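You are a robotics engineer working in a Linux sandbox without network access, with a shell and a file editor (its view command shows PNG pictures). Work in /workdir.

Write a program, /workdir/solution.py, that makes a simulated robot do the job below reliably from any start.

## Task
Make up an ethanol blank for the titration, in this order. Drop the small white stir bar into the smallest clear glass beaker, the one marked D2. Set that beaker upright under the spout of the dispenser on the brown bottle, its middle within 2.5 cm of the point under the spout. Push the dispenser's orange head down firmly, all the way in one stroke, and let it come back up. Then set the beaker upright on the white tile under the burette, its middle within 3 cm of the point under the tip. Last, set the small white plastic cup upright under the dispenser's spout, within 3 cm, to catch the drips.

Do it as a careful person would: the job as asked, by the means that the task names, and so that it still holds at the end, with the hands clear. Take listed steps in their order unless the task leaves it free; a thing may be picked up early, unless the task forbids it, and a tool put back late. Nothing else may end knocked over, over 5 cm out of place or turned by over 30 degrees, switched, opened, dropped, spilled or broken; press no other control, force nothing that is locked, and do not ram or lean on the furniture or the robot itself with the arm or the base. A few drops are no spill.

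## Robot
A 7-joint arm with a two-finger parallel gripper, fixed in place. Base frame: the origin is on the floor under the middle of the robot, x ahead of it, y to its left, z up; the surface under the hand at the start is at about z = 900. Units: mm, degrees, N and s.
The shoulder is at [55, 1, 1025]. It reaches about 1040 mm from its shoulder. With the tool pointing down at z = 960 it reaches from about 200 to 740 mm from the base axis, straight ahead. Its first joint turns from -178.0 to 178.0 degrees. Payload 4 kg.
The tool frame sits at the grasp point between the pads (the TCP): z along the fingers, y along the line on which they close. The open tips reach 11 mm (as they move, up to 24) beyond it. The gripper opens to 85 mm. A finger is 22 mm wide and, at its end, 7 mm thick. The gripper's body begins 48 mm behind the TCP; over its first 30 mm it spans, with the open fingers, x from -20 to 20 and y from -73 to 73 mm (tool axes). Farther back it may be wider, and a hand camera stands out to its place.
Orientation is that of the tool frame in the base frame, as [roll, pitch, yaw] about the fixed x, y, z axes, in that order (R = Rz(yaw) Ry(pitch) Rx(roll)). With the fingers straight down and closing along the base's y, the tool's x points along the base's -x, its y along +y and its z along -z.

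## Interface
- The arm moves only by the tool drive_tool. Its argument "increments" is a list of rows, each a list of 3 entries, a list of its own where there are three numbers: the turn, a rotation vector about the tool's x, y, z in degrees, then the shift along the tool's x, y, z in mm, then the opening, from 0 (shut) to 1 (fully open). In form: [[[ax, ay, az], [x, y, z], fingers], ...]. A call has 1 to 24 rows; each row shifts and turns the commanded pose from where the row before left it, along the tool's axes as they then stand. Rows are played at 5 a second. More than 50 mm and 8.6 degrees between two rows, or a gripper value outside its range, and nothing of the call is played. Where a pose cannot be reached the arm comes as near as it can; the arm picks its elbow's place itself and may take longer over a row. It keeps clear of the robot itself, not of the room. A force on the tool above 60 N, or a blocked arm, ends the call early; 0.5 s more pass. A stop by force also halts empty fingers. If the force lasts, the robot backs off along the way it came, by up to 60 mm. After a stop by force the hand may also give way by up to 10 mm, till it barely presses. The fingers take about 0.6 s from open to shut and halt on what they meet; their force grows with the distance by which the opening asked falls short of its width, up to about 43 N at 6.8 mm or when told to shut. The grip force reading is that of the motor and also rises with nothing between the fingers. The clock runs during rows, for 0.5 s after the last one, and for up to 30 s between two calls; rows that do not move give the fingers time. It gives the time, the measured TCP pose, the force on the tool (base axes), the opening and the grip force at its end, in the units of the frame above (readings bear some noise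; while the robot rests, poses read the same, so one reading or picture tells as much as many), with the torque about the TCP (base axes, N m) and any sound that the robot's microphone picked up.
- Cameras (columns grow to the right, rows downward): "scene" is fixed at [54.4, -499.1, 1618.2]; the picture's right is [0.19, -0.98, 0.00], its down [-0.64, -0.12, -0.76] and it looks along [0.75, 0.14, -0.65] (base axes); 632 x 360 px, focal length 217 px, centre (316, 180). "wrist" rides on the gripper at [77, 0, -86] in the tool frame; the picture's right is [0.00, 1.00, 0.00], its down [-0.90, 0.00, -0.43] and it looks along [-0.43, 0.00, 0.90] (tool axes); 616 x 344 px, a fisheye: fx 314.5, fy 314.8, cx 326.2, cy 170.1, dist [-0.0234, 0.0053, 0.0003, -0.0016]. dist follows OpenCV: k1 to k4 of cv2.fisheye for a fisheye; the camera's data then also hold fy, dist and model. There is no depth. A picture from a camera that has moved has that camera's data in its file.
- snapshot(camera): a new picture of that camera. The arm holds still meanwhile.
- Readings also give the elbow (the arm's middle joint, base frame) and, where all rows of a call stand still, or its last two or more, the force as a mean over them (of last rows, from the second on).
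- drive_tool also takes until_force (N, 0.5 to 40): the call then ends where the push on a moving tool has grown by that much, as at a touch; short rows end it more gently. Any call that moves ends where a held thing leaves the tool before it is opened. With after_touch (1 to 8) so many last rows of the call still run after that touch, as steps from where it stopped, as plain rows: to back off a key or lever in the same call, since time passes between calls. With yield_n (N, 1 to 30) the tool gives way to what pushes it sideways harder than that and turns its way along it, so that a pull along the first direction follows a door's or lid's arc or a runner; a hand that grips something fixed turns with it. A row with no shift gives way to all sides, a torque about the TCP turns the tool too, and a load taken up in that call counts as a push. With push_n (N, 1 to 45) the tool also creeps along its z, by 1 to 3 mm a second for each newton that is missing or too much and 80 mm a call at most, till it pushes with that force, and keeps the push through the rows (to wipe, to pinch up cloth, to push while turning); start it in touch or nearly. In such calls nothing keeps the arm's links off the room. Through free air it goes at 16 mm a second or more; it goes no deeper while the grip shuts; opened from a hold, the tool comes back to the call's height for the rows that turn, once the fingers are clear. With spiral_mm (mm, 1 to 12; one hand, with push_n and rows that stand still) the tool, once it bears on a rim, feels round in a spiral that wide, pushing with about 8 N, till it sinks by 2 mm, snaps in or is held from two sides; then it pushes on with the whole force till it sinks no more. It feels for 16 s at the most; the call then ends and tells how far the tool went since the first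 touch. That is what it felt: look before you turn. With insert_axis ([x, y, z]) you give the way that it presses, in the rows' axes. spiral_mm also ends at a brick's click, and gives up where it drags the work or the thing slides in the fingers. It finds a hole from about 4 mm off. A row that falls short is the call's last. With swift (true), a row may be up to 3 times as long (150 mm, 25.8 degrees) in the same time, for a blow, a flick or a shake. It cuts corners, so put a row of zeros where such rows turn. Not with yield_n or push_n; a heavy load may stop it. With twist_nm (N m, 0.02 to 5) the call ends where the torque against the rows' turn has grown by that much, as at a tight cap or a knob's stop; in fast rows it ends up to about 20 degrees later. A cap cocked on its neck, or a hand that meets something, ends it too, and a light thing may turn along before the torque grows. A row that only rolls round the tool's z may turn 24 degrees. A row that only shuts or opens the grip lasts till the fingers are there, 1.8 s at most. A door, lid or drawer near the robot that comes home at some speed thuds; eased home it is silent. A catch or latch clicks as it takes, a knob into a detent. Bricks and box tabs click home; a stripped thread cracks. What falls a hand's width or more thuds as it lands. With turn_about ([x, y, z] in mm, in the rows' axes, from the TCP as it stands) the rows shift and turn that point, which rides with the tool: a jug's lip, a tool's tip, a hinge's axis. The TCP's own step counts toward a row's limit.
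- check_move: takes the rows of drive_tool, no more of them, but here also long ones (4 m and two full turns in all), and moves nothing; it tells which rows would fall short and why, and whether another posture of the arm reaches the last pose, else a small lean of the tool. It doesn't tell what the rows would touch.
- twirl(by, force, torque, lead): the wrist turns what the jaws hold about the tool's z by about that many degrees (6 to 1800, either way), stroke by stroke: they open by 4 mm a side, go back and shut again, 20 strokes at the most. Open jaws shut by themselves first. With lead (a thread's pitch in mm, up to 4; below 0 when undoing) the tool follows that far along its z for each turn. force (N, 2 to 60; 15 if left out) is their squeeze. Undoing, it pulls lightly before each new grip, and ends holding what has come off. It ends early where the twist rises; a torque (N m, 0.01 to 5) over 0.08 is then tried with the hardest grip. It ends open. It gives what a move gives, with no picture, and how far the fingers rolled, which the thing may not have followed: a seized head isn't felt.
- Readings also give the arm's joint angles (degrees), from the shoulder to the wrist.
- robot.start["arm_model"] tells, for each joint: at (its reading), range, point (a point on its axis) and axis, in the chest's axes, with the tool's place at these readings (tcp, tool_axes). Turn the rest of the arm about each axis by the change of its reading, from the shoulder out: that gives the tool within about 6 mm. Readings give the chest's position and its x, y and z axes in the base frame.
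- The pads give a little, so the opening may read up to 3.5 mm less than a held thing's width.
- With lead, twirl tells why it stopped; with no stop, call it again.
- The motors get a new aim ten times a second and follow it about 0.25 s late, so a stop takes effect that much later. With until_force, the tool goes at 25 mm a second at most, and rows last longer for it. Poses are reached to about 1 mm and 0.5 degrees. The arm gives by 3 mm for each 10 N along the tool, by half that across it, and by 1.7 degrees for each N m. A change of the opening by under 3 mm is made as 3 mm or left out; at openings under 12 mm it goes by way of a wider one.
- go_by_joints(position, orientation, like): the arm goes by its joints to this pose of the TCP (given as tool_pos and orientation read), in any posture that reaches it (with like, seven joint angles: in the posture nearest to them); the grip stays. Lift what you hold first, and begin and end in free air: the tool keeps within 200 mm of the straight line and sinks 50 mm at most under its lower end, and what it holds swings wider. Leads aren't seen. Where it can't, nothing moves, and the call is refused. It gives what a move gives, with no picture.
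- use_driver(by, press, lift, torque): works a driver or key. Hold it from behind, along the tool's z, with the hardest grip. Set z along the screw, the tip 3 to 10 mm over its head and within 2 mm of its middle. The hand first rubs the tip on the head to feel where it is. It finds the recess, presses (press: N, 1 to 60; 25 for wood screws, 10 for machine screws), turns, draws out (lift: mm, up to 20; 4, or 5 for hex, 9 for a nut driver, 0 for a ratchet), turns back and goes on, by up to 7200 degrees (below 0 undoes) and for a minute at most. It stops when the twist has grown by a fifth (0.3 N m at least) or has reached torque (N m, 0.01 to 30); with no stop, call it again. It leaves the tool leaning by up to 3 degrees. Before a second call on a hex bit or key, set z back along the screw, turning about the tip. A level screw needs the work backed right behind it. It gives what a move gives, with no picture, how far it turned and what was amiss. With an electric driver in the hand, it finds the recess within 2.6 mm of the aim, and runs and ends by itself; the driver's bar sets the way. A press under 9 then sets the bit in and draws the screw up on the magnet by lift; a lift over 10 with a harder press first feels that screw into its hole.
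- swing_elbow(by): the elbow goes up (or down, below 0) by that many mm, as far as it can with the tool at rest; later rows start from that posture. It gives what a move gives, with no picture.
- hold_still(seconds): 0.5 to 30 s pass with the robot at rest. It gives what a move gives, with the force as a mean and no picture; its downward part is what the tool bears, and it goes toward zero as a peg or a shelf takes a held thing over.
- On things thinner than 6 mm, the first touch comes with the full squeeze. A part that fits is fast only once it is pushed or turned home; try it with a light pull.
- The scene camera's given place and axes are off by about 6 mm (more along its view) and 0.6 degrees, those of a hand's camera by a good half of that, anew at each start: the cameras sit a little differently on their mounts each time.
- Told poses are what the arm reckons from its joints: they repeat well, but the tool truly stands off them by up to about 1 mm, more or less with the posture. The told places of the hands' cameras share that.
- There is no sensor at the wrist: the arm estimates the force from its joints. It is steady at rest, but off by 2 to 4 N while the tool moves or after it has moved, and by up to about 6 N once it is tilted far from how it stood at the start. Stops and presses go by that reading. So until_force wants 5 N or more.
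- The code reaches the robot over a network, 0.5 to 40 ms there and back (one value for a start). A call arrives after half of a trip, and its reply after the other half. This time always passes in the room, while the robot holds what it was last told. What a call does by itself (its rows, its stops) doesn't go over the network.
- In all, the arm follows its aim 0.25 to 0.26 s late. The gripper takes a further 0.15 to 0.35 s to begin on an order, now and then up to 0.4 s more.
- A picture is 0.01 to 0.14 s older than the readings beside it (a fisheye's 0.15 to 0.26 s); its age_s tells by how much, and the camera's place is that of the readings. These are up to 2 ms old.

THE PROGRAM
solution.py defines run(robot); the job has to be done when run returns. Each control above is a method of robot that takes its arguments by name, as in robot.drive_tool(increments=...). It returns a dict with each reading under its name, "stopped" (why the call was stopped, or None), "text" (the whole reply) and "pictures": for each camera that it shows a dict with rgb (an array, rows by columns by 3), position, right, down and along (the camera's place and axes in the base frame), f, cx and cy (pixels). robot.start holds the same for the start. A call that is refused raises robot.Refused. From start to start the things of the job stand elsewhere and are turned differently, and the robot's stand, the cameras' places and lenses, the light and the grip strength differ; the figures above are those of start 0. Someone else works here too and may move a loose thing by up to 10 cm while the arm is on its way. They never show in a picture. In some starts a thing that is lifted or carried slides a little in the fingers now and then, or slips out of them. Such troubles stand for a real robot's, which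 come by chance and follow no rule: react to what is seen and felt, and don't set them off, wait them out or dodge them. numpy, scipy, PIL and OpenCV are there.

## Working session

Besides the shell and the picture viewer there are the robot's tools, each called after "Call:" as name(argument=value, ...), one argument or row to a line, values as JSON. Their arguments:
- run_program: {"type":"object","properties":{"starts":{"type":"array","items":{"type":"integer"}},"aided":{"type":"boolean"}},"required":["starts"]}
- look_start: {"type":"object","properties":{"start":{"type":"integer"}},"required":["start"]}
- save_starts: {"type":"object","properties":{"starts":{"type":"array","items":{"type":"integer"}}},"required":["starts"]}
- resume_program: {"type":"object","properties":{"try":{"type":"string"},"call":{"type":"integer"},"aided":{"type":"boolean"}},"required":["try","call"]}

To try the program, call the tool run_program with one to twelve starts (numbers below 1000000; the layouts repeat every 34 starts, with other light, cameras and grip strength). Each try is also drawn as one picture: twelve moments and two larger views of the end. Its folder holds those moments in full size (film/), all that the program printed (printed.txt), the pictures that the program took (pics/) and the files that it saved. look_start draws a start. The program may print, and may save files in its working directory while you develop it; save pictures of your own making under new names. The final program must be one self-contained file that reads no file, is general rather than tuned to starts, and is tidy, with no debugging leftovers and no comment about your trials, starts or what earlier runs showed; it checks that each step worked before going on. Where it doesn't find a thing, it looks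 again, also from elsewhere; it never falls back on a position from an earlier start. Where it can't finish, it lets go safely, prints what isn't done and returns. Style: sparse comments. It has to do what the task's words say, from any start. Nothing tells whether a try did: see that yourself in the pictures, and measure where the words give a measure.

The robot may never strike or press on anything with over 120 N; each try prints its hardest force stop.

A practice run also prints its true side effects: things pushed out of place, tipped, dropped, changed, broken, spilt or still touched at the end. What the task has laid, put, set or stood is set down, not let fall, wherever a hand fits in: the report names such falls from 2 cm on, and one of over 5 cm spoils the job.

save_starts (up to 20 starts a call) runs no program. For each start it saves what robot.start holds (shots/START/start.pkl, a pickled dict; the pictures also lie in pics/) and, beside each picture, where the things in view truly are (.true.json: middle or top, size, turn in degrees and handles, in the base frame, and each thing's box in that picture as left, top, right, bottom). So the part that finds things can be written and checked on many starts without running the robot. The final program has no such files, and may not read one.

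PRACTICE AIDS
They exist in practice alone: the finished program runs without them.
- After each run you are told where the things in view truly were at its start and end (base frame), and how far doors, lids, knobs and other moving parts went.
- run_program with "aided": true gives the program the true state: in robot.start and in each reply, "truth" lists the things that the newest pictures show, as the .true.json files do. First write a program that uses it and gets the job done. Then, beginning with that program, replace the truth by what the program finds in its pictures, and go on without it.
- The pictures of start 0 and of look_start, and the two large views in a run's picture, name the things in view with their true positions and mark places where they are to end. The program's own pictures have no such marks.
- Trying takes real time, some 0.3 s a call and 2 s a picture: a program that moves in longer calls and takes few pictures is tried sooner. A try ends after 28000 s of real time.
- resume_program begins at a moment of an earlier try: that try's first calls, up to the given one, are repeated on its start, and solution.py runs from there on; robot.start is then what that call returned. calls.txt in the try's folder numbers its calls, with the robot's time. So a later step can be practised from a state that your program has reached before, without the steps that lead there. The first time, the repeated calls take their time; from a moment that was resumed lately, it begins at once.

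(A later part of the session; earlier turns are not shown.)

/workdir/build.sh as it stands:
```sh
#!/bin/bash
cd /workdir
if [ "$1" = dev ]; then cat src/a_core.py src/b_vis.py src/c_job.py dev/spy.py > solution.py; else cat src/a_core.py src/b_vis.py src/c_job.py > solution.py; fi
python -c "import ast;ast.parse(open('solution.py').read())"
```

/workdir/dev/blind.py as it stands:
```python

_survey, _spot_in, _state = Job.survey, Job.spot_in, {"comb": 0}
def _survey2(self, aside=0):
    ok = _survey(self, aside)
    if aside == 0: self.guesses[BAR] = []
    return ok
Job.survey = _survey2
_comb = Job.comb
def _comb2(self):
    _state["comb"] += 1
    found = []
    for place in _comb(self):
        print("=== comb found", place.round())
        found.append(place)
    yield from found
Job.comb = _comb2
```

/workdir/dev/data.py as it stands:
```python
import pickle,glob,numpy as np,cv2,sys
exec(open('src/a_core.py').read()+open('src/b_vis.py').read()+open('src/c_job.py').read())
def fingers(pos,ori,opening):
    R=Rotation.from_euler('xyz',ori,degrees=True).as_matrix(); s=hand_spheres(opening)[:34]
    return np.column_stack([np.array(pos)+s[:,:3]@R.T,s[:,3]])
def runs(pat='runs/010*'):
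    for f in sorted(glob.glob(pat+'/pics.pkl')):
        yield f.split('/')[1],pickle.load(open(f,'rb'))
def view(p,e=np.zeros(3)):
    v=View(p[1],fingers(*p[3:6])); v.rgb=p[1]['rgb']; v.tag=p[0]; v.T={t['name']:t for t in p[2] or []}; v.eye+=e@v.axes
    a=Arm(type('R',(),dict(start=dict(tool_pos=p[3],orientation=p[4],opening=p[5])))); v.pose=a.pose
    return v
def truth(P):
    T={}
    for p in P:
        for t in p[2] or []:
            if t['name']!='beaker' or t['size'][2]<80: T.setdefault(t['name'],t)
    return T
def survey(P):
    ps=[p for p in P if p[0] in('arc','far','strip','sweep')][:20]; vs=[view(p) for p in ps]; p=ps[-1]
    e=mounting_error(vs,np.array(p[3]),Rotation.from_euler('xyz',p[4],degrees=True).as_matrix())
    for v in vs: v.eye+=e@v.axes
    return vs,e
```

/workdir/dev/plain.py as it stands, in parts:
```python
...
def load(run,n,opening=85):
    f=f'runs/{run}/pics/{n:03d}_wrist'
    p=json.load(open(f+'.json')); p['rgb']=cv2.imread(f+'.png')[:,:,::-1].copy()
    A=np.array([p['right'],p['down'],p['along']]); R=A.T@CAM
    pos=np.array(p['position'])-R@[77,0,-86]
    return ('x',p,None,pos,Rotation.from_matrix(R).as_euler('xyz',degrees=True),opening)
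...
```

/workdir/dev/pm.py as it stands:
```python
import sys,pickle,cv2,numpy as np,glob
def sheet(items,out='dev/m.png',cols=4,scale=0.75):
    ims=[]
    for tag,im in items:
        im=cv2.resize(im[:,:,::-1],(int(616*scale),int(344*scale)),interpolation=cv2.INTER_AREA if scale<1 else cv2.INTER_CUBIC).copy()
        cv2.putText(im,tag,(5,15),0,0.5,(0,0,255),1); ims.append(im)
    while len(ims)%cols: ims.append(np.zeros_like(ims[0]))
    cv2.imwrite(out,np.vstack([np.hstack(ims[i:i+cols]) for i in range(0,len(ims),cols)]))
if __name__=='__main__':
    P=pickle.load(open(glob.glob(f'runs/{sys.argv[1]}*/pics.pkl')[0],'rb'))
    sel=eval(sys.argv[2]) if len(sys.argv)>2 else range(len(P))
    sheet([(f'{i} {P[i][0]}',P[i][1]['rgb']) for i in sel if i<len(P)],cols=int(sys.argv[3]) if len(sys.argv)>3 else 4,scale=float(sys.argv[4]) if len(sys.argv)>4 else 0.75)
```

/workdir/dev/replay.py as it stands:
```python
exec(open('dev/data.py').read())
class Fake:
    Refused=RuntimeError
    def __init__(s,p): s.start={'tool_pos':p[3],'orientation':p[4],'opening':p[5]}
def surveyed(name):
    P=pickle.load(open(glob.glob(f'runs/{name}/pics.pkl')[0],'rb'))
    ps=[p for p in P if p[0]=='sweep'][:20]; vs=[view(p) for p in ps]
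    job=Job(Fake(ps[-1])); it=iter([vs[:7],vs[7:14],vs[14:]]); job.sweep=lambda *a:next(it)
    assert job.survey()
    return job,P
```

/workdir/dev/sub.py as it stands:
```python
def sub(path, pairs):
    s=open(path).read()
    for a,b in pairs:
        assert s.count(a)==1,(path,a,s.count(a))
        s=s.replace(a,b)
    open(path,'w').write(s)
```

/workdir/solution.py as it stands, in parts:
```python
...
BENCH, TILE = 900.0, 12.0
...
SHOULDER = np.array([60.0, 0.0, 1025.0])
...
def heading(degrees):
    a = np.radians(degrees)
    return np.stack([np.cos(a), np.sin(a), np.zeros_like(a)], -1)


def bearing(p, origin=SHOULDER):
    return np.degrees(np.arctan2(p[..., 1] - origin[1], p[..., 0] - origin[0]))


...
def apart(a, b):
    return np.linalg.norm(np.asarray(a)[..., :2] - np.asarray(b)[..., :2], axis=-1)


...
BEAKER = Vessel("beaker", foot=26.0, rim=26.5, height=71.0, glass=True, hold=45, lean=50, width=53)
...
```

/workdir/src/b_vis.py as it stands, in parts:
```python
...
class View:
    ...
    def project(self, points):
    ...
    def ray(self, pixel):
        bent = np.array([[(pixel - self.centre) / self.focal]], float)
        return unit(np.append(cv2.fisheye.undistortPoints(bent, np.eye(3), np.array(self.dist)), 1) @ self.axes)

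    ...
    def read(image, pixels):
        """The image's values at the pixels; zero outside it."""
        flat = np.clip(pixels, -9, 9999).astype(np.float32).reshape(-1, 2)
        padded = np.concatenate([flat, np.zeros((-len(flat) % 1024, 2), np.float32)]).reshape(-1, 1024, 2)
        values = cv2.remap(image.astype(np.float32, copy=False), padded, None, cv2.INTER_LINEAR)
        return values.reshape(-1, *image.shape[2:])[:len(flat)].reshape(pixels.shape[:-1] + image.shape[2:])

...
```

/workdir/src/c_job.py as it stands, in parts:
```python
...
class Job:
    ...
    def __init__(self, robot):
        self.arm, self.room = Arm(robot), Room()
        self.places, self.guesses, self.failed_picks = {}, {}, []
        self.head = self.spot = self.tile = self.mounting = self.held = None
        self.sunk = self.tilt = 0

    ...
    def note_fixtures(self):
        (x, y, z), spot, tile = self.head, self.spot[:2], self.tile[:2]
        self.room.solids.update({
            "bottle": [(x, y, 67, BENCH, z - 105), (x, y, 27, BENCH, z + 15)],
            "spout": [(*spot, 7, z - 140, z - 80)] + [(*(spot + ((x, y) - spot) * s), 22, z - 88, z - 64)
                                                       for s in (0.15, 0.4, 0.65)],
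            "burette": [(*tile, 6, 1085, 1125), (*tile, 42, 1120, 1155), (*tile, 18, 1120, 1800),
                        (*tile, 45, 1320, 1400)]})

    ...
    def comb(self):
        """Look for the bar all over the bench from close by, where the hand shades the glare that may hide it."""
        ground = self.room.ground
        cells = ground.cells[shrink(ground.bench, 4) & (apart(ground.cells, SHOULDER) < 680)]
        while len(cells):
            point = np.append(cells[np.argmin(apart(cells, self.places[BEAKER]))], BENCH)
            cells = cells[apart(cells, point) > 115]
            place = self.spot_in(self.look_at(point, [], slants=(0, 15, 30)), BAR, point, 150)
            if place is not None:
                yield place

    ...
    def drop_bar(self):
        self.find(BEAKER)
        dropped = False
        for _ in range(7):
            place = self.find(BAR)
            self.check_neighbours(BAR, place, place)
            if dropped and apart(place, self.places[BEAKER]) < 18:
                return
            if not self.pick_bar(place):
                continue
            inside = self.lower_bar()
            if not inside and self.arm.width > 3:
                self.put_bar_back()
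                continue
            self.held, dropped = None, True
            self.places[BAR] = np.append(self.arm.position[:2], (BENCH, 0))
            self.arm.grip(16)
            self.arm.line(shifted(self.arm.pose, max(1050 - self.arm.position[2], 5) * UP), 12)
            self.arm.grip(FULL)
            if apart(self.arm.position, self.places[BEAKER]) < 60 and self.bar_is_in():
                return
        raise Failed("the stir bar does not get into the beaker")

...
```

Call:
run_program(
  starts=[415,301,302,303,304,305,306,307],
  aided=true,
)

```text
start 415: the program ran to its end; ended at 562 s after 421 calls; force stops 0; side effects: none; picture: runs/030_start415/film.png
truly, at the start (base frame, mm): stir bar middle [197.0, 473.0, 905.0], turned 1.0 degrees; beaker middle [209.0, 306.0, 936.0], turned 142.0 degrees; dispenser filling spot top [545.0, 320.0, 900.0], turned -90.0 degrees; dispenser piston middle [680.0, 320.0, 1207.0], slid to -0.0 (shut 0.0, open 25.0); burette tile top [570.0, 30.0, 912.0], turned -90.0 degrees; sample cup middle [280.0, 189.0, 923.0], turned 164.0 degrees; burette stopcock middle [543.0, 30.0, 1137.0], turned to -0.0 degrees (shut 0.0, open 90.0); conical flask middle [310.0, 100.0, 970.0], turned -90.0 degrees; spoon spatula middle [310.0, -300.0, 903.0], turned 170.0 degrees; bottle-top dispenser middle [644.0, 320.0, 1030.0], turned -90.0 degrees
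truly, at the end (base frame, mm): stir bar middle [575.0, 23.0, 921.0], turned -149.0 degrees; beaker middle [570.0, 31.0, 948.0], turned -1.0 degrees; dispenser filling spot top [545.0, 320.0, 900.0], turned -90.0 degrees; dispenser piston middle [680.0, 320.0, 1207.0], slid to -0.0 (shut 0.0, open 25.0); burette tile top [570.0, 30.0, 912.0], turned -90.0 degrees; sample cup middle [547.0, 321.0, 923.0], turned -156.0 degrees; burette stopcock middle [543.0, 30.0, 1137.0], turned to -0.0 degrees (shut 0.0, open 90.0); conical flask middle [310.0, 100.0, 970.0], turned -90.0 degrees; spoon spatula middle [310.0, -300.0, 903.0], turned 170.0 degrees
truly, parts that move: dispenser piston slides from 0 (shut) to 25 (open) mm: -0 at the start, -0 to 25 on the way, -0 at the end; burette stopcock turns from 0 (shut) to 90 (open) degrees: -0 at the start, -0 to -0 on the way, -0 at the end; ultrasonic bath time dial turns from 0 (shut) to 90 (open) degrees: 0 at the start, 0 to 0 on the way, 0 at the end; ultrasonic bath start button slides from 0 (shut) to 3 (open) mm: -0 at the start, -0 to -0 on the way, -0 at the end; spray bottle trigger turns from 0 (shut) to 20 (open) degrees: -0 at the start, -0 to -0 on the way, -0 at the end; titration top drawer slides from 0 (shut) to 380 (open) mm: 0 at the start, 0 to 0 on the way, 0 at the end; titration second drawer slides from 0 (shut) to 380 (open) mm: 0 at the start, 0 to 0 on the way, 0 at the end
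Done. | pics 111 calls 421 wall 502

start 301: the program ran to its end; ended at 538 s after 412 calls; force stops 0; side effects: none; picture: runs/030_start301/film.png
truly, at the start (base frame, mm): stir bar middle [554.0, 279.0, 905.0], turned -80.0 degrees; beaker middle [455.0, 94.0, 936.0], turned -64.0 degrees; dispenser filling spot top [576.0, -194.0, 900.0], turned -135.0 degrees; dispenser piston middle [672.0, -290.0, 1207.0], slid to -0.0 (shut 0.0, open 25.0); burette tile top [389.0, -417.0, 912.0], turned -135.0 degrees; sample cup middle [277.0, -20.0, 923.0], turned -101.0 degrees; conical flask middle [255.0, -184.0, 970.0], turned -135.0 degrees; measuring cylinder middle [665.0, 28.0, 1000.0], turned -135.0 degrees; burette stopcock middle [370.0, -398.0, 1137.0], turned to -0.0 degrees (shut 0.0, open 90.0); bottle cap middle [742.0, -78.0, 1021.0], turned -135.0 degrees; bottle-top dispenser middle [646.0, -265.0, 1030.0], turned -135.0 degrees; media bottle middle [742.0, -78.0, 965.0], turned -135.0 degrees
truly, at the end (base frame, mm): stir bar middle [394.0, -422.0, 921.0], turned -157.0 degrees; beaker middle [392.0, -419.0, 948.0], turned -125.0 degrees; dispenser filling spot top [576.0, -194.0, 900.0], turned -135.0 degrees; dispenser piston middle [672.0, -290.0, 1207.0], slid to -0.0 (shut 0.0, open 25.0); burette tile top [389.0, -417.0, 912.0], turned -135.0 degrees; sample cup middle [583.0, -194.0, 923.0], turned -113.0 degrees; conical flask middle [255.0, -184.0, 970.0], turned -135.0 degrees; measuring cylinder middle [665.0, 28.0, 1000.0], turned -135.0 degrees; burette stopcock middle [370.0, -398.0, 1137.0], turned to -0.0 degrees (shut 0.0, open 90.0); bottle cap middle [742.0, -78.0, 1021.0], turned -135.0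 degrees
truly, parts that move: dispenser piston slides from 0 (shut) to 25 (open) mm: -0 at the start, -0 to 25 on the way, -0 at the end; burette stopcock turns from 0 (shut) to 90 (open) degrees: -0 at the start, -0 to -0 on the way, -0 at the end; fume hood light switch turns from 0 (shut) to 90 (open) degrees: -0 at the start, -0 to -0 on the way, -0 at the end; fume hood fan switch turns from 0 (shut) to 90 (open) degrees: -0 at the start, -0 to -0 on the way, -0 at the end; titration top drawer slides from 0 (shut) to 380 (open) mm: 0 at the start, 0 to 0 on the way, 0 at the end; ultrasonic bath time dial turns from 0 (shut) to 90 (open) degrees: 0 at the start, 0 to 0 on the way, 0 at the end; ultrasonic bath start button slides from 0 (shut) to 3 (open) mm: -0 at the start, -0 to -0 on the way, -0 at the end; water purifier fill button slides from 0 (shut) to 3 (open) mm: -0 at the start, -0 to -0 on the way, -0 at the end
Done. | pics 106 calls 412 wall 496

start 302: the program ran to its end; ended at 656 s after 465 calls; force stops 0; side effects: none; picture: runs/030_start302/film.png
truly, at the start (base frame, mm): stir bar middle [226.0, 483.0, 905.0], turned 101.0 degrees; beaker middle [260.0, 322.0, 936.0], turned 4.0 degrees; dispenser filling spot top [495.0, 220.0, 900.0], turned -90.0 degrees; dispenser piston middle [630.0, 220.0, 1207.0], slid to -0.0 (shut 0.0, open 25.0); burette tile top [520.0, -70.0, 912.0], turned -90.0 degrees; sample cup middle [171.0, 301.0, 923.0], turned 150.0 degrees; burette stopcock middle [493.0, -70.0, 1137.0], turned to -0.0 degrees (shut 0.0, open 90.0); conical flask middle [260.0, 0.0, 970.0], turned -90.0 degrees; bottle-top dispenser middle [594.0, 220.0, 1030.0], turned -90.0 degrees; bottle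 cap middle [530.0, 420.0, 1021.0], turned -90.0 degrees; measuring cylinder middle [400.0, 440.0, 1000.0], turned -90.0 degrees
truly, at the end (base frame, mm): stir bar middle [522.0, -68.0, 921.0], turned 19.0 degrees; beaker middle [520.0, -68.0, 948.0], turned -59.0 degrees; dispenser filling spot top [495.0, 220.0, 900.0], turned -90.0 degrees; dispenser piston middle [630.0, 220.0, 1207.0], slid to -0.0 (shut 0.0, open 25.0); burette tile top [520.0, -70.0, 912.0], turned -90.0 degrees; sample cup middle [497.0, 222.0, 923.0], turned 133.0 degrees; burette stopcock middle [493.0, -70.0, 1137.0], turned to -0.0 degrees (shut 0.0, open 90.0); conical flask middle [260.0, 0.0, 970.0], turned -90.0 degrees; bottle-top dispenser middle [594.0, 220.0, 1030.0], turned -90.0 degrees
truly, parts that move: dispenser piston slides from 0 (shut) to 25 (open) mm: -0 at the start, -0 to 25 on the way, -0 at the end; burette stopcock turns from 0 (shut) to 90 (open) degrees: -0 at the start, -0 to -0 on the way, -0 at the end; ultrasonic bath time dial turns from 0 (shut) to 90 (open) degrees: 0 at the start, 0 to 0 on the way, 0 at the end; spray bottle trigger turns from 0 (shut) to 20 (open) degrees: -0 at the start, -0 to -0 on the way, -0 at the end; ultrasonic bath start button slides from 0 (shut) to 3 (open) mm: -0 at the start, -0 to -0 on the way, -0 at the end; titration second drawer slides from 0 (shut) to 380 (open) mm: 0 at the start, 0 to 0 on the way, 0 at the end; titration top drawer slides from 0 (shut) to 380 (open) mm: 0 at the start, 0 to 0 on the way, 0 at the end
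Done. | pics 120 calls 465 wall 898

start 303: the program ran to its end; ended at 583 s after 437 calls; force stops 0; side effects: none; picture: runs/030_start303/film.png
truly, at the start (base frame, mm): stir bar middle [274.0, 263.0, 905.0], turned 108.0 degrees; beaker middle [284.0, 185.0, 936.0], turned -68.0 degrees; dispenser filling spot top [595.0, -30.0, 900.0], turned -90.0 degrees; dispenser piston middle [730.0, -30.0, 1207.0], slid to -0.0 (shut 0.0, open 25.0); burette tile top [620.0, -320.0, 912.0], turned -90.0 degrees; sample cup middle [362.0, -348.0, 923.0], turned 21.0 degrees; measuring cylinder middle [500.0, 190.0, 1000.0], turned -90.0 degrees; conical flask middle [360.0, -250.0, 970.0], turned -90.0 degrees; bottle cap middle [630.0, 170.0, 1021.0], turned -90.0 degrees; media bottle middle [630.0, 170.0, 965.0], turned -90.0 degrees; burette stopcock middle [593.0, -320.0, 1137.0], turned to -0.0 degrees (shut 0.0, open 90.0); bottle-top dispenser middle [694.0, -30.0, 1030.0], turned -90.0 degrees; bottle cap middle [610.0, 310.0, 1059.0], turned -90.0 degrees; media bottle middle [610.0, 310.0, 984.0], turned -90.0 degrees
truly, at the end (base frame, mm): stir bar middle [625.0, -329.0, 921.0], turned 13.0 degrees; beaker middle [623.0, -323.0, 948.0], turned -153.0 degrees; dispenser filling spot top [595.0, -30.0, 900.0], turned -90.0 degrees; dispenser piston middle [730.0, -30.0, 1207.0], slid to -0.0 (shut 0.0, open 25.0); burette tile top [620.0, -320.0, 912.0], turned -90.0 degrees; sample cup middle [602.0, -32.0, 923.0], turned -9.0 degrees; measuring cylinder middle [500.0, 190.0, 1000.0], turned -90.0 degrees; conical flask middle [360.0, -250.0, 970.0], turned -90.0 degrees; bottle cap middle [630.0, 170.0, 1021.0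], turned -90.0 degrees; burette stopcock middle [593.0, -320.0, 1137.0], turned to -0.0 degrees (shut 0.0, open 90.0); media bottle middle [630.0, 170.0, 965.0], turned -90.0 degrees; bottle cap middle [610.0, 310.0, 1059.0], turned -90.0 degrees; bottle-top dispenser middle [694.0, -30.0, 1030.0], turned -90.0 degrees
truly, parts that move: dispenser piston slides from 0 (shut) to 25 (open) mm: -0 at the start, -0 to 25 on the way, -0 at the end; burette stopcock turns from 0 (shut) to 90 (open) degrees: -0 at the start, -0 to -0 on the way, -0 at the end; titration top drawer slides from 0 (shut) to 380 (open) mm: 0 at the start, 0 to 0 on the way, 0 at the end; ultrasonic bath time dial turns from 0 (shut) to 90 (open) degrees: 0 at the start, 0 to 0 on the way, 0 at the end; ultrasonic bath start button slides from 0 (shut) to 3 (open) mm: -0 at the start, -0 to -0 on the way, -0 at the end; titration second drawer slides from 0 (shut) to 380 (open) mm: 0 at the start, 0 to 0 on the way, 0 at the end; spray bottle trigger turns from 0 (shut) to 20 (open) degrees: -0 at the start, -0 to -0 on the way, -0 at the end
Done. | pics 109 calls 437 wall 568

start 304: the program ran to its end; ended at 523 s after 398 calls; force stops 0; side effects: none; picture: runs/030_start304/film.png
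truly, at the start (base frame, mm): stir bar middle [368.0, 526.0, 905.0], turned -31.0 degrees; beaker middle [424.0, 253.0, 936.0], turned -83.0 degrees; dispenser filling spot top [595.0, 220.0, 900.0], turned -90.0 degrees; dispenser piston middle [730.0, 220.0, 1207.0], slid to -0.0 (shut 0.0, open 25.0); burette tile top [620.0, -70.0, 912.0], turned -90.0 degrees; sample cup middle [402.0, 146.0, 923.0], turned -86.0 degrees; conical flask middle [360.0, 0.0, 970.0], turned -90.0 degrees; burette stopcock middle [593.0, -70.0, 1137.0], turned to -0.0 degrees (shut 0.0, open 90.0); spoon spatula middle [360.0, -400.0, 903.0], turned 170.0 degrees
truly, at the end (base frame, mm): stir bar middle [620.0, -77.0, 921.0], turned 175.0 degrees; beaker middle [623.0, -73.0, 948.0], turned -129.0 degrees; dispenser filling spot top [595.0, 220.0, 900.0], turned -90.0 degrees; dispenser piston middle [730.0, 220.0, 1207.0], slid to -0.0 (shut 0.0, open 25.0); burette tile top [620.0, -70.0, 912.0], turned -90.0 degrees; sample cup middle [598.0, 220.0, 923.0], turned -87.0 degrees; conical flask middle [360.0, 0.0, 970.0], turned -90.0 degrees; burette stopcock middle [593.0, -70.0, 1137.0], turned to -0.0 degrees (shut 0.0, open 90.0)
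truly, parts that move: dispenser piston slides from 0 (shut) to 25 (open) mm: -0 at the start, -0 to 25 on the way, -0 at the end; burette stopcock turns from 0 (shut) to 90 (open) degrees: -0 at the start, -0 to -0 on the way, -0 at the end; titration top drawer slides from 0 (shut) to 380 (open) mm: 0 at the start, 0 to 0 on the way, 0 at the end; ultrasonic bath time dial turns from 0 (shut) to 90 (open) degrees: 0 at the start, 0 to 0 on the way, 0 at the end; ultrasonic bath start button slides from 0 (shut) to 3 (open) mm: -0 at the start, -0 to -0 on the way, -0 at the end; cleaning top drawer slides from 0 (shut) to 380 (open) mm: 0 at the start, 0 to 0 on the way, 0 at the end; titration second drawer slides from 0 (shut) to 380 (open) mm: 0 at the start, 0 to 0 on the way, 0 at the end; spray bottle trigger turns from 0 (shut) to 20 (open) degrees: -0 at the start, -0 to -0 on the way, -0 at the end
Done. | pics 106 calls 398 wall 694

start 305: the program ran to its end; ended at 660 s after 461 calls; force stops 0; side effects: none; picture: runs/030_start305/film.png
truly, at the start (base frame, mm): stir bar middle [213.0, 382.0, 905.0], turned -23.0 degrees; beaker middle [284.0, 196.0, 936.0], turned -122.0 degrees; dispenser filling spot top [495.0, 170.0, 900.0], turned -90.0 degrees; dispenser piston middle [630.0, 170.0, 1207.0], slid to -0.0 (shut 0.0, open 25.0); burette tile top [520.0, -120.0, 912.0], turned -90.0 degrees; sample cup middle [183.0, 101.0, 923.0], turned 164.0 degrees; burette stopcock middle [493.0, -120.0, 1137.0], turned to -0.0 degrees (shut 0.0, open 90.0); conical flask middle [260.0, -50.0, 970.0], turned -90.0 degrees; bottle-top dispenser middle [594.0, 170.0, 1030.0], turned -90.0 degrees; bottle cap middle [530.0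, 370.0, 1021.0], turned -90.0 degrees
truly, at the end (base frame, mm): stir bar middle [530.0, -114.0, 921.0], turned -76.0 degrees; beaker middle [521.0, -117.0, 948.0], turned -152.0 degrees; dispenser filling spot top [495.0, 170.0, 900.0], turned -90.0 degrees; dispenser piston middle [630.0, 170.0, 1207.0], slid to -0.0 (shut 0.0, open 25.0); burette tile top [520.0, -120.0, 912.0], turned -90.0 degrees; sample cup middle [497.0, 171.0, 923.0], turned -137.0 degrees; burette stopcock middle [493.0, -120.0, 1137.0], turned to -0.0 degrees (shut 0.0, open 90.0); conical flask middle [260.0, -50.0, 970.0], turned -90.0 degrees; bottle-top dispenser middle [594.0, 170.0, 1030.0], turned -90.0 degrees
truly, parts that move: dispenser piston slides from 0 (shut) to 25 (open) mm: -0 at the start, -0 to 25 on the way, -0 at the end; burette stopcock turns from 0 (shut) to 90 (open) degrees: -0 at the start, -0 to -0 on the way, -0 at the end; spray bottle trigger turns from 0 (shut) to 20 (open) degrees: -0 at the start, -0 to -0 on the way, -0 at the end; ultrasonic bath time dial turns from 0 (shut) to 90 (open) degrees: 0 at the start, 0 to 0 on the way, 0 at the end; ultrasonic bath start button slides from 0 (shut) to 3 (open) mm: -0 at the start, -0 to -0 on the way, -0 at the end
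Done. | pics 112 calls 461 wall 567

start 306: the program ran to its end; ended at 484 s after 380 calls; force stops 0; side effects: none; picture: runs/030_start306/film.png
truly, at the start (base frame, mm): stir bar middle [337.0, -199.0, 905.0], turned -120.0 degrees; beaker middle [499.0, 66.0, 936.0], turned 29.0 degrees; dispenser filling spot top [541.0, -301.0, 900.0], turned -135.0 degrees; dispenser piston middle [636.0, -396.0, 1207.0], slid to -0.0 (shut 0.0, open 25.0); burette tile top [354.0, -523.0, 912.0], turned -135.0 degrees; sample cup middle [412.0, -32.0, 923.0], turned 25.0 degrees; measuring cylinder middle [629.0, -78.0, 1000.0], turned -135.0 degrees; conical flask middle [219.0, -290.0, 970.0], turned -135.0 degrees; bottle cap middle [707.0, -184.0, 1021.0], turned -135.0 degrees; media bottle middle [707.0, -184.0, 965.0], turned -135.0 degrees; bottle cap middle [792.0, -71.0, 1059.0], turned -135.0 degrees
truly, at the end (base frame, mm): stir bar middle [345.0, -513.0, 921.0], turned -144.0 degrees; beaker middle [352.0, -520.0, 948.0], turned -37.0 degrees; dispenser filling spot top [541.0, -301.0, 900.0], turned -135.0 degrees; dispenser piston middle [636.0, -396.0, 1207.0], slid to -0.0 (shut 0.0, open 25.0); burette tile top [354.0, -523.0, 912.0], turned -135.0 degrees; sample cup middle [544.0, -300.0, 923.0], turned 5.0 degrees; measuring cylinder middle [629.0, -78.0, 1000.0], turned -135.0 degrees; conical flask middle [219.0, -290.0, 970.0], turned -135.0 degrees; bottle cap middle [707.0, -184.0, 1021.0], turned -135.0 degrees
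truly, parts that move: dispenser piston slides from 0 (shut) to 25 (open) mm: -0 at the start, -0 to 25 on the way, -0 at the end; burette stopcock turns from 0 (shut) to 90 (open) degrees: -0 at the start, -0 to -0 on the way, -0 at the end; fume hood light switch turns from 0 (shut) to 90 (open) degrees: -0 at the start, -0 to -0 on the way, -0 at the end; fume hood fan switch turns from 0 (shut) to 90 (open) degrees: -0 at the start, -0 to -0 on the way, -0 at the end; titration top drawer slides from 0 (shut) to 380 (open) mm: 0 at the start, 0 to 0 on the way, 0 at the end; ultrasonic bath time dial turns from 0 (shut) to 90 (open) degrees: 0 at the start, 0 to 0 on the way, 0 at the end; ultrasonic bath start button slides from 0 (shut) to 3 (open) mm: -0 at the start, -0 to -0 on the way, -0 at the end; titration second drawer slides from 0 (shut) to 380 (open) mm: 0 at the start, 0 to 0 on the way, 0 at the end
Done. | pics 102 calls 380 wall 434

start 307: the program ran to its end; ended at 580 s after 424 calls; force stops 1, the hardest at 86 N; side effects: none; picture: runs/030_start307/film.png
truly, at the start (base frame, mm): stir bar middle [295.0, 327.0, 905.0], turned -24.0 degrees; beaker middle [297.0, 429.0, 936.0], turned 79.0 degrees; dispenser filling spot top [495.0, 220.0, 900.0], turned -90.0 degrees; dispenser piston middle [630.0, 220.0, 1207.0], slid to -0.0 (shut 0.0, open 25.0); burette tile top [520.0, -70.0, 912.0], turned -90.0 degrees; sample cup middle [323.0, 109.0, 923.0], turned 55.0 degrees; conical flask middle [260.0, 0.0, 970.0], turned -90.0 degrees; bottle-top dispenser middle [594.0, 220.0, 1030.0], turned -90.0 degrees; spray bottle middle [710.0, -260.0, 1035.0], turned -180.0 degrees
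truly, at the end (base frame, mm): stir bar middle [525.0, -68.0, 921.0], turned 86.0 degrees; beaker middle [520.0, -69.0, 948.0], turned 18.0 degrees; dispenser filling spot top [495.0, 220.0, 900.0], turned -90.0 degrees; dispenser piston middle [630.0, 220.0, 1207.0], slid to -0.0 (shut 0.0, open 25.0); burette tile top [520.0, -70.0, 912.0], turned -90.0 degrees; sample cup middle [496.0, 219.0, 923.0], turned 76.0 degrees; burette stopcock middle [493.0, -70.0, 1137.0], turned to -0.0 degrees (shut 0.0, open 90.0); conical flask middle [260.0, 0.0, 970.0], turned -90.0 degrees; bottle-top dispenser middle [594.0, 220.0, 1030.0], turned -90.0 degrees
truly, parts that move: dispenser piston slides from 0 (shut) to 25 (open) mm: -0 at the start, -0 to 25 on the way, -0 at the end; burette stopcock turns from 0 (shut) to 90 (open) degrees: -0 at the start, -0 to -0 on the way, -0 at the end; ultrasonic bath time dial turns from 0 (shut) to 90 (open) degrees: 0 at the start, 0 to 0 on the way, 0 at the end; spray bottle trigger turns from 0 (shut) to 20 (open) degrees: -0 at the start, -0 to -0 on the way, -0 at the end; ultrasonic bath start button slides from 0 (shut) to 3 (open) mm: -0 at the start, -0 to -0 on the way, -0 at the end; titration second drawer slides from 0 (shut) to 380 (open) mm: 0 at the start, 0 to 0 on the way, 0 at the end
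Done. | pics 112 calls 424 wall 526
```

```bash
cd /workdir && python dev/sum.py 030 | cut -c1-200; for s in 415 301 302 303 304 305 306 307; do echo == $s $(grep -c "search stir bar" runs/030_start$s/log.txt) $(grep "=== comb" runs/030_start$s/log.txt | cut -c15-); done; grep -n "above 60\|force on the tool\|blocked" runs/030_start307/log.txt | cut -c1-260
```

```text
030_start301 Done. | pics 105 q1 -102 151 q3 -62 172 sw 12
      #131 unfold
      #201 unfold
030_start302 Done. | pics 119 q1 -80 135 q3 -87 144 sw 15
      #154 unfold
      #196 unfold
      #391 set_aside cup
030_start303 Done. | pics 108 q1 -174 72 q3 -138 66 sw 10
      #155 unfold
      #164 unfold
      #175 unfold
      #185 unfold
      #211 set_aside beaker [274.5, 265.0, 900.0, 109.0]
      p60 pick_bar = False
      #395 p100 slid = slid   (6, -24) 
      #395 right -24
030_start304 Done. | pics 105 q1 -82 129 q3 -48 164 sw 5
      #168 unfold
030_start305 Done. | pics 111 q1 -110 176 q3 -101 164 sw 21
      #165 unfold
      #233 unfold
      #363 short:'row 3 (row 3: joint 1 at its end (1 is at the shoulder); short by 
      #365 short:'row 2 (row 2: joint 1 at its end (1 is at the shoulder); short by 
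      #366 travel False
      #372 unfold
030_start306 Done. | pics 101 q1 -135 58 q3 -85 84 sw 7
030_start307 Done. | pics 111 q1 -79 104 q3 -67 61 sw 7
      #156 travel False
      #157 stopped in row 2: the arm was blocked (hand on something out
      #157 travel False
030_start415 Done. | pics 110 q1 -69 136 q3 -55 147 sw 8
      #148 unfold
== 415 67 [195. 473. 900. 0.] [195. 473. 900. 2.]
== 301 58 [557. 281. 900. 101.] [556. 283. 900. 99.] [555. 282. 900. 100.]
== 302 67 [227. 485. 900. 101.] [225. 486. 900. 103.]
== 303 43 [275. 264. 900. 109.] [274. 265. 900. 107.]
== 304 57 [349. 242. 900. 11.] [366. 527. 900. 150.] [366. 525. 900. 148.] [367. 527. 900. 150.] [368. 526. 900. 150.]
== 305 66 [211. 385. 900. 156.] [210. 384. 900. 156.] [211. 385. 900. 158.] [212. 383. 900. 157.]
== 306 51 [ 336. -199. 900. 58.] [ 337. -198. 900. 58.] [ 338. -198. 900. 60.] [ 338. -197. 900. 60.] [ 338. -199. 900. 60.] [ 338. -196. 900. 60.]
== 307 67 [296. 326. 900. 156.] [297. 328. 900. 154.] [296. 327. 900. 156.] [295. 327. 900. 156.]
199:  #156 drive_tool t=208.9 [653.0, -40.0, 1008.3] open 85.1 0.4 F [-2.5, -4.0, 2.4] q [-12, 41, 28, 78, -67, 85, 121] stopped in row 10: the force on the tool passed its limit at 86 N (the [('stops so far', '1, the hardest at 86 N'), ('stopped in row 10', '
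201:  #157 drive_tool t=210.3 [646.7, -40.8, 1008.9] open 85.5 0.3 F [1.4, -4.1, -1.1] q [-13, 43, 26, 71, -62, 91, 116] stopped in row 2: the arm was blocked (hand on something outside); the [('stops so far', '2, the hardest at 86 N'), ('stopped in row 2', 't
471:  #322 drive_tool t=440.6 [495.1, 217.7, 946.3] open 52.8 40.8 F [2.4, 0.0, 4.4] q [45, 17, 5, 136, 130, 28, 26] stopped in row 11: the force on the tool changed by as much as was ask [('stops so far', '2, the hardest at 86 N'), ('stopped in row 11', "the 
586:  #377 drive_tool t=517.0 [520.3, -68.6, 959.1] open 53.5 41.0 F [0.5, 2.5, 3.9] q [33, 25, 15, 118, 64, 49, 51] stopped in row 11: the force on the tool changed by as much as was ask [('stops so far', '2, the hardest at 86 N'), ('stopped in row 11', "the 
652:  #411 drive_tool t=559.5 [494.1, 219.4, 932.2] open 48.8 30.1 F [1.0, 0.8, 5.8] q [29, 35, -35, 109, 73, 70, 45] stopped in row 10: the force on the tool changed by as much as was ask [('stops so far', '2, the hardest at 86 N'), ('stopped in row 10', "the
```

```bash
cd /workdir && sed -n 186,215p runs/030_start307/log.txt | cut -c1-520; grep -n -B4 "comb found \[349" runs/030_start304/log.txt | cut -c1-220; python dev/pm.py 030_start307 "[15,16,17,18,44,45,46,47,48]" 3 0.75
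```

```text
< < travel = True [0.3s]
  pic 45 drop_bar/find
< < search stir bar = () [0.0s]
< < search stir bar = () [0.0s]
  #149 drive_tool t=195.1 [417.8, -9.8, 1013.7] open 85.1 0.2 F [2.0, 0.0, 1.4] q [41, -6, 50, 120, -10, 46, 41]  
  #150 drive_tool t=196.8 [292.4, -105.9, 1013.1] open 85.1 0.1 F [2.7, 0.2, 0.7] q [35, -23, 61, 124, 3, 61, 68]  
  #151 swing_elbow t=198.8 [293.0, -105.6, 1013.7] open 85.1 0.0 F [2.1, 0.9, 1.2] q [2, -10, 43, 123, -13, 63, 90]  [('out of reach, approached as far as the arm can', 'row 1')]
< < travel = True [0.4s]
  pic 46 drop_bar/find
< < search stir bar = ((0.01, [442.0, -138.7, 900.0, 84.0]), (-0.07, [440.5, -62.7, 900.0, 86.0]), (-0.12, [272.7, -45.7, 900.0, 5.0])) [0.1s]
< < search stir bar = ((0.04, [435.3, -134.5, 912.0, 84.0]), (-0.09, [434.7, -63.0, 912.0, 96.0]), (-0.12, [276.0, -47.3, 912.0, 4.0])) [0.1s]
  #154 drive_tool t=203.8 [357.5, -160.6, 1006.0] open 85.1 0.0 F [-0.7, -0.2, 1.8] q [-8, 5, 46, 115, -29, 65, 105]  
  #155 drive_tool t=206.3 [559.5, -209.2, 1083.2] open 85.1 0.1 F [1.8, 0.1, 1.4] q [-24, 38, 35, 60, -52, 104, 115]  
  #156 drive_tool t=208.9 [653.0, -40.0, 1008.3] open 85.1 0.4 F [-2.5, -4.0, 2.4] q [-12, 41, 28, 78, -67, 85, 121] stopped in row 10: the force on the tool passed its limit at 86 N (the [('stops so far', '1, the hardest at 86 N'), ('stopped in row 10', 'the force on the tool passed its limit at 86 N (the readings are from after the stop); the commanded pose is now the measured one')]
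< < travel = False [1.1s]
  #157 drive_tool t=210.3 [646.7, -40.8, 1008.9] open 85.5 0.3 F [1.4, -4.1, -1.1] q [-13, 43, 26, 71, -62, 91, 116] stopped in row 2: the arm was blocked (hand on something outside); the [('stops so far', '2, the hardest at 86 N'), ('stopped in row 2', 'the arm was blocked (hand on something outside); the commanded pose is now the measured one')]
< < travel = False [0.0s]
  #158 drive_tool t=213.8 [481.7, -209.0, 1082.8] open 85.1 0.2 F [1.4, 0.1, 2.0] q [-20, 26, 38, 76, -40, 96, 118]  [('stops so far', '2, the hardest at 86 N')]
  #159 drive_tool t=216.0 [407.6, -14.9, 1028.0] open 85.1 0.1 F [2.4, -1.5, 0.2] q [-1, -1, 29, 120, -37, 59, 98]  [('stops so far', '2, the hardest at 86 N')]
  #160 drive_tool t=218.1 [450.4, 100.7, 1080.0] open 85.1 0.2 F [1.3, -0.6, 2.9] q [14, 6, 12, 97, -17, 70, 64]  [('stops so far', '2, the hardest at 86 N')]
  #161 drive_tool t=220.4 [576.3, 100.0, 1037.2] open 85.1 0.1 F [1.4, -0.8, 1.8] q [13, 7, 2, 123, -49, 1, 49]  [('stops so far', '2, the hardest at 86 N')]
< < travel = True [1.2s]
  pic 47 drop_bar/find
< < search stir bar = ((-0.12, [702.8, -4.0, 900.0, 88.0]), (-0.12, [692.0, 5.5, 900.0, 12.0])) [0.0s]
  #164 drive_tool t=225.5 [449.5, 85.5, 1085.2] open 85.1 0.0 F [1.7, -1.3, 2.9] q [42, 10, 40, 90, -10, 79, 48]  [('stops so far', '2, the hardest at 86 N')]
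  #165 drive_tool t=228.4 [376.9, -65.0, 1060.5] open 85.1 0.0 F [1.1, 0.9, 1.3] q [31, -2, 47, 106, -4, 72, 59]  [('stops so far', '2, the hardest at 86 N')]
  #166 drive_tool t=230.7 [173.5, -127.6, 1013.2] open 85.1 0.0 F [2.7, 0.5, 3.1] q [2, -36, 44, 130, 8, 68, 60]  [('stops so far', '2, the hardest at 86 N')]
  #167 swing_elbow t=232.6 [173.8, -127.7, 1013.6] open 85.1 0.0 F [1.8, -0.4, 2.3] q [-28, -24, 35, 130, -6, 68, 87]  [('out of reach, approached as far as the arm can', 'row 1'), ('stops so far', '2, the hardest at 86 N')]
< < travel = True [0.4s]
  pic 48 drop_bar/find
83-  #71 drive_tool t=84.9 [378.5, 123.6, 1013.5] open 85.0 0.1 F [0.1, 2.8, -1.4] q [52, -8, 28, 122, 6, 45, -6]  
84-< < travel = True [0.0s]
85-  pic 22 drop_bar/find
86-< < search stir bar = ((0.27, [348.7, 242.0, 900.0, 11.0]), (-0.12, [425.3, 156.5, 900.0, 94.0]), (-0.12, [418.7, 168.3, 900.0, 123.0]), (-0.12, [399.5, 179.0, 900.0, -14.0])) [0.1s]
87:=== comb found [349. 242. 900.  11.]
```

View /workdir/dev/m.png

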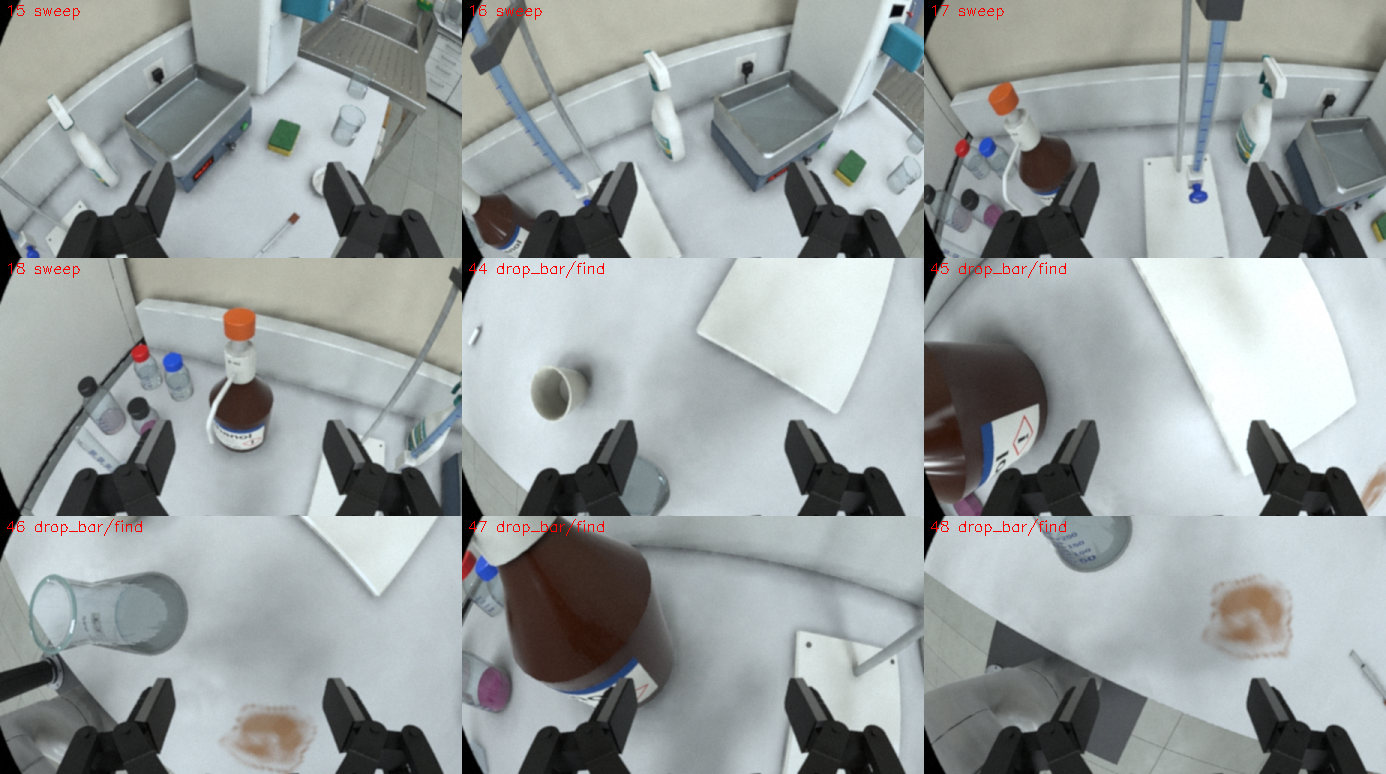

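```bash
cd /workdir && cat > dev/v41.py <<'E'
exec(open('dev/replay.py').read())
job,P=surveyed('030_start307')
v=view(P[47],job.mounting)
r=v.ray(np.array([(856-462)/0.75,(671-516)/0.75])); print('rod foot',v.eye+r*(912-v.eye[2])/r[2],'tile',job.tile,'head',job.head,'spot',job.spot)
g=job.room.ground
h=np.clip(g.heights,0,300)/300*255
im=cv2.applyColorMap(h.astype(np.uint8),cv2.COLORMAP_JET)[::-1,::-1]
im=cv2.resize(im,None,fx=2,fy=2,interpolation=cv2.INTER_NEAREST)
P2=pickle.load(open('runs/030_start304/pics.pkl','rb'))
a=P2[22][1]['rgb'][:,:,::-1].copy(); u=view(P2[22]).project(np.array([349,242,905.])).astype(int); cv2.circle(a,u,40,(0,0,255),1)
out=np.zeros((600,760+616,3),np.uint8); out[:,:760]=im; out[:344,760:]=a
cv2.imwrite('dev/m.png',out)
E
python dev/v41.py
```

```text
rod foot [663.71069837 -71.43449202 912.        ] tile [521. -70. 900.] head [ 631.63643621  219.93689807 1206.48631947] spot [496.65699736 217.5808232  900.        ]
```

View /workdir/dev/m.png

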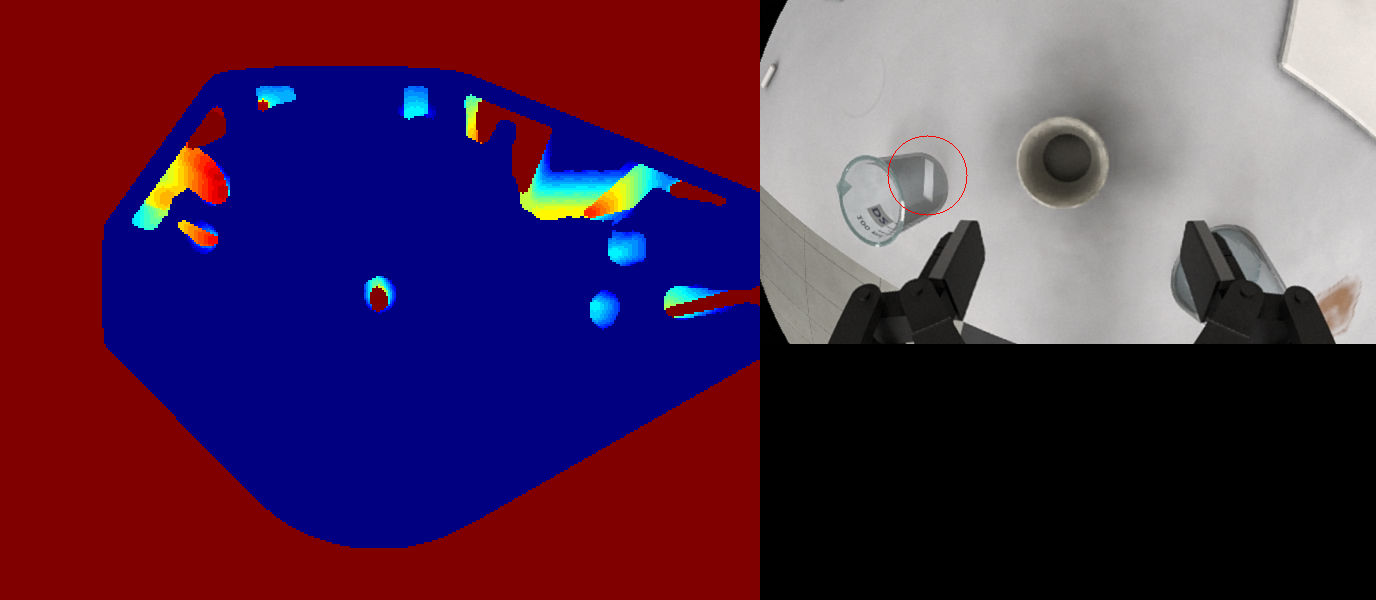

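```bash
cd /workdir && python - <<'E'
import sys; sys.path.insert(0,'dev')
from sub import sub
sub('src/c_job.py',[
("""        (x, y, z), spot, tile = self.head, self.spot[:2], self.tile[:2]
""","""        (x, y, z), spot, tile = self.head, self.spot[:2], self.tile[:2]
        stand = tile + 175 * heading(bearing(self.tile))[:2]
"""),
("""                        (*tile, 45, 1320, 1400)]})""","""                        (*tile, 45, 1320, 1400), (*stand, 95, BENCH, 1800)]})"""),
("""(apart(ground.cells, SHOULDER) < 680)]""","""(apart(ground.cells, SHOULDER) < 580)]"""),
("""            point = np.append(cells[np.argmin(apart(cells, self.places[BEAKER]))], BENCH)
""","""            detours = apart(cells, self.arm.position) + apart(cells, self.places[BEAKER])
            point = np.append(cells[np.argmin(detours)], BENCH)
"""),
("""        dropped = False
        for _ in range(7):""","""        inside = False
        for _ in range(7):"""),
("if dropped and apart(","if inside and apart("),
("self.held, dropped = None, True","self.held = None"),
])
E
./build.sh dev; awk 'length>120' src/*.py; cat dev/blind.py >> solution.py
```

```text
(no output)
```

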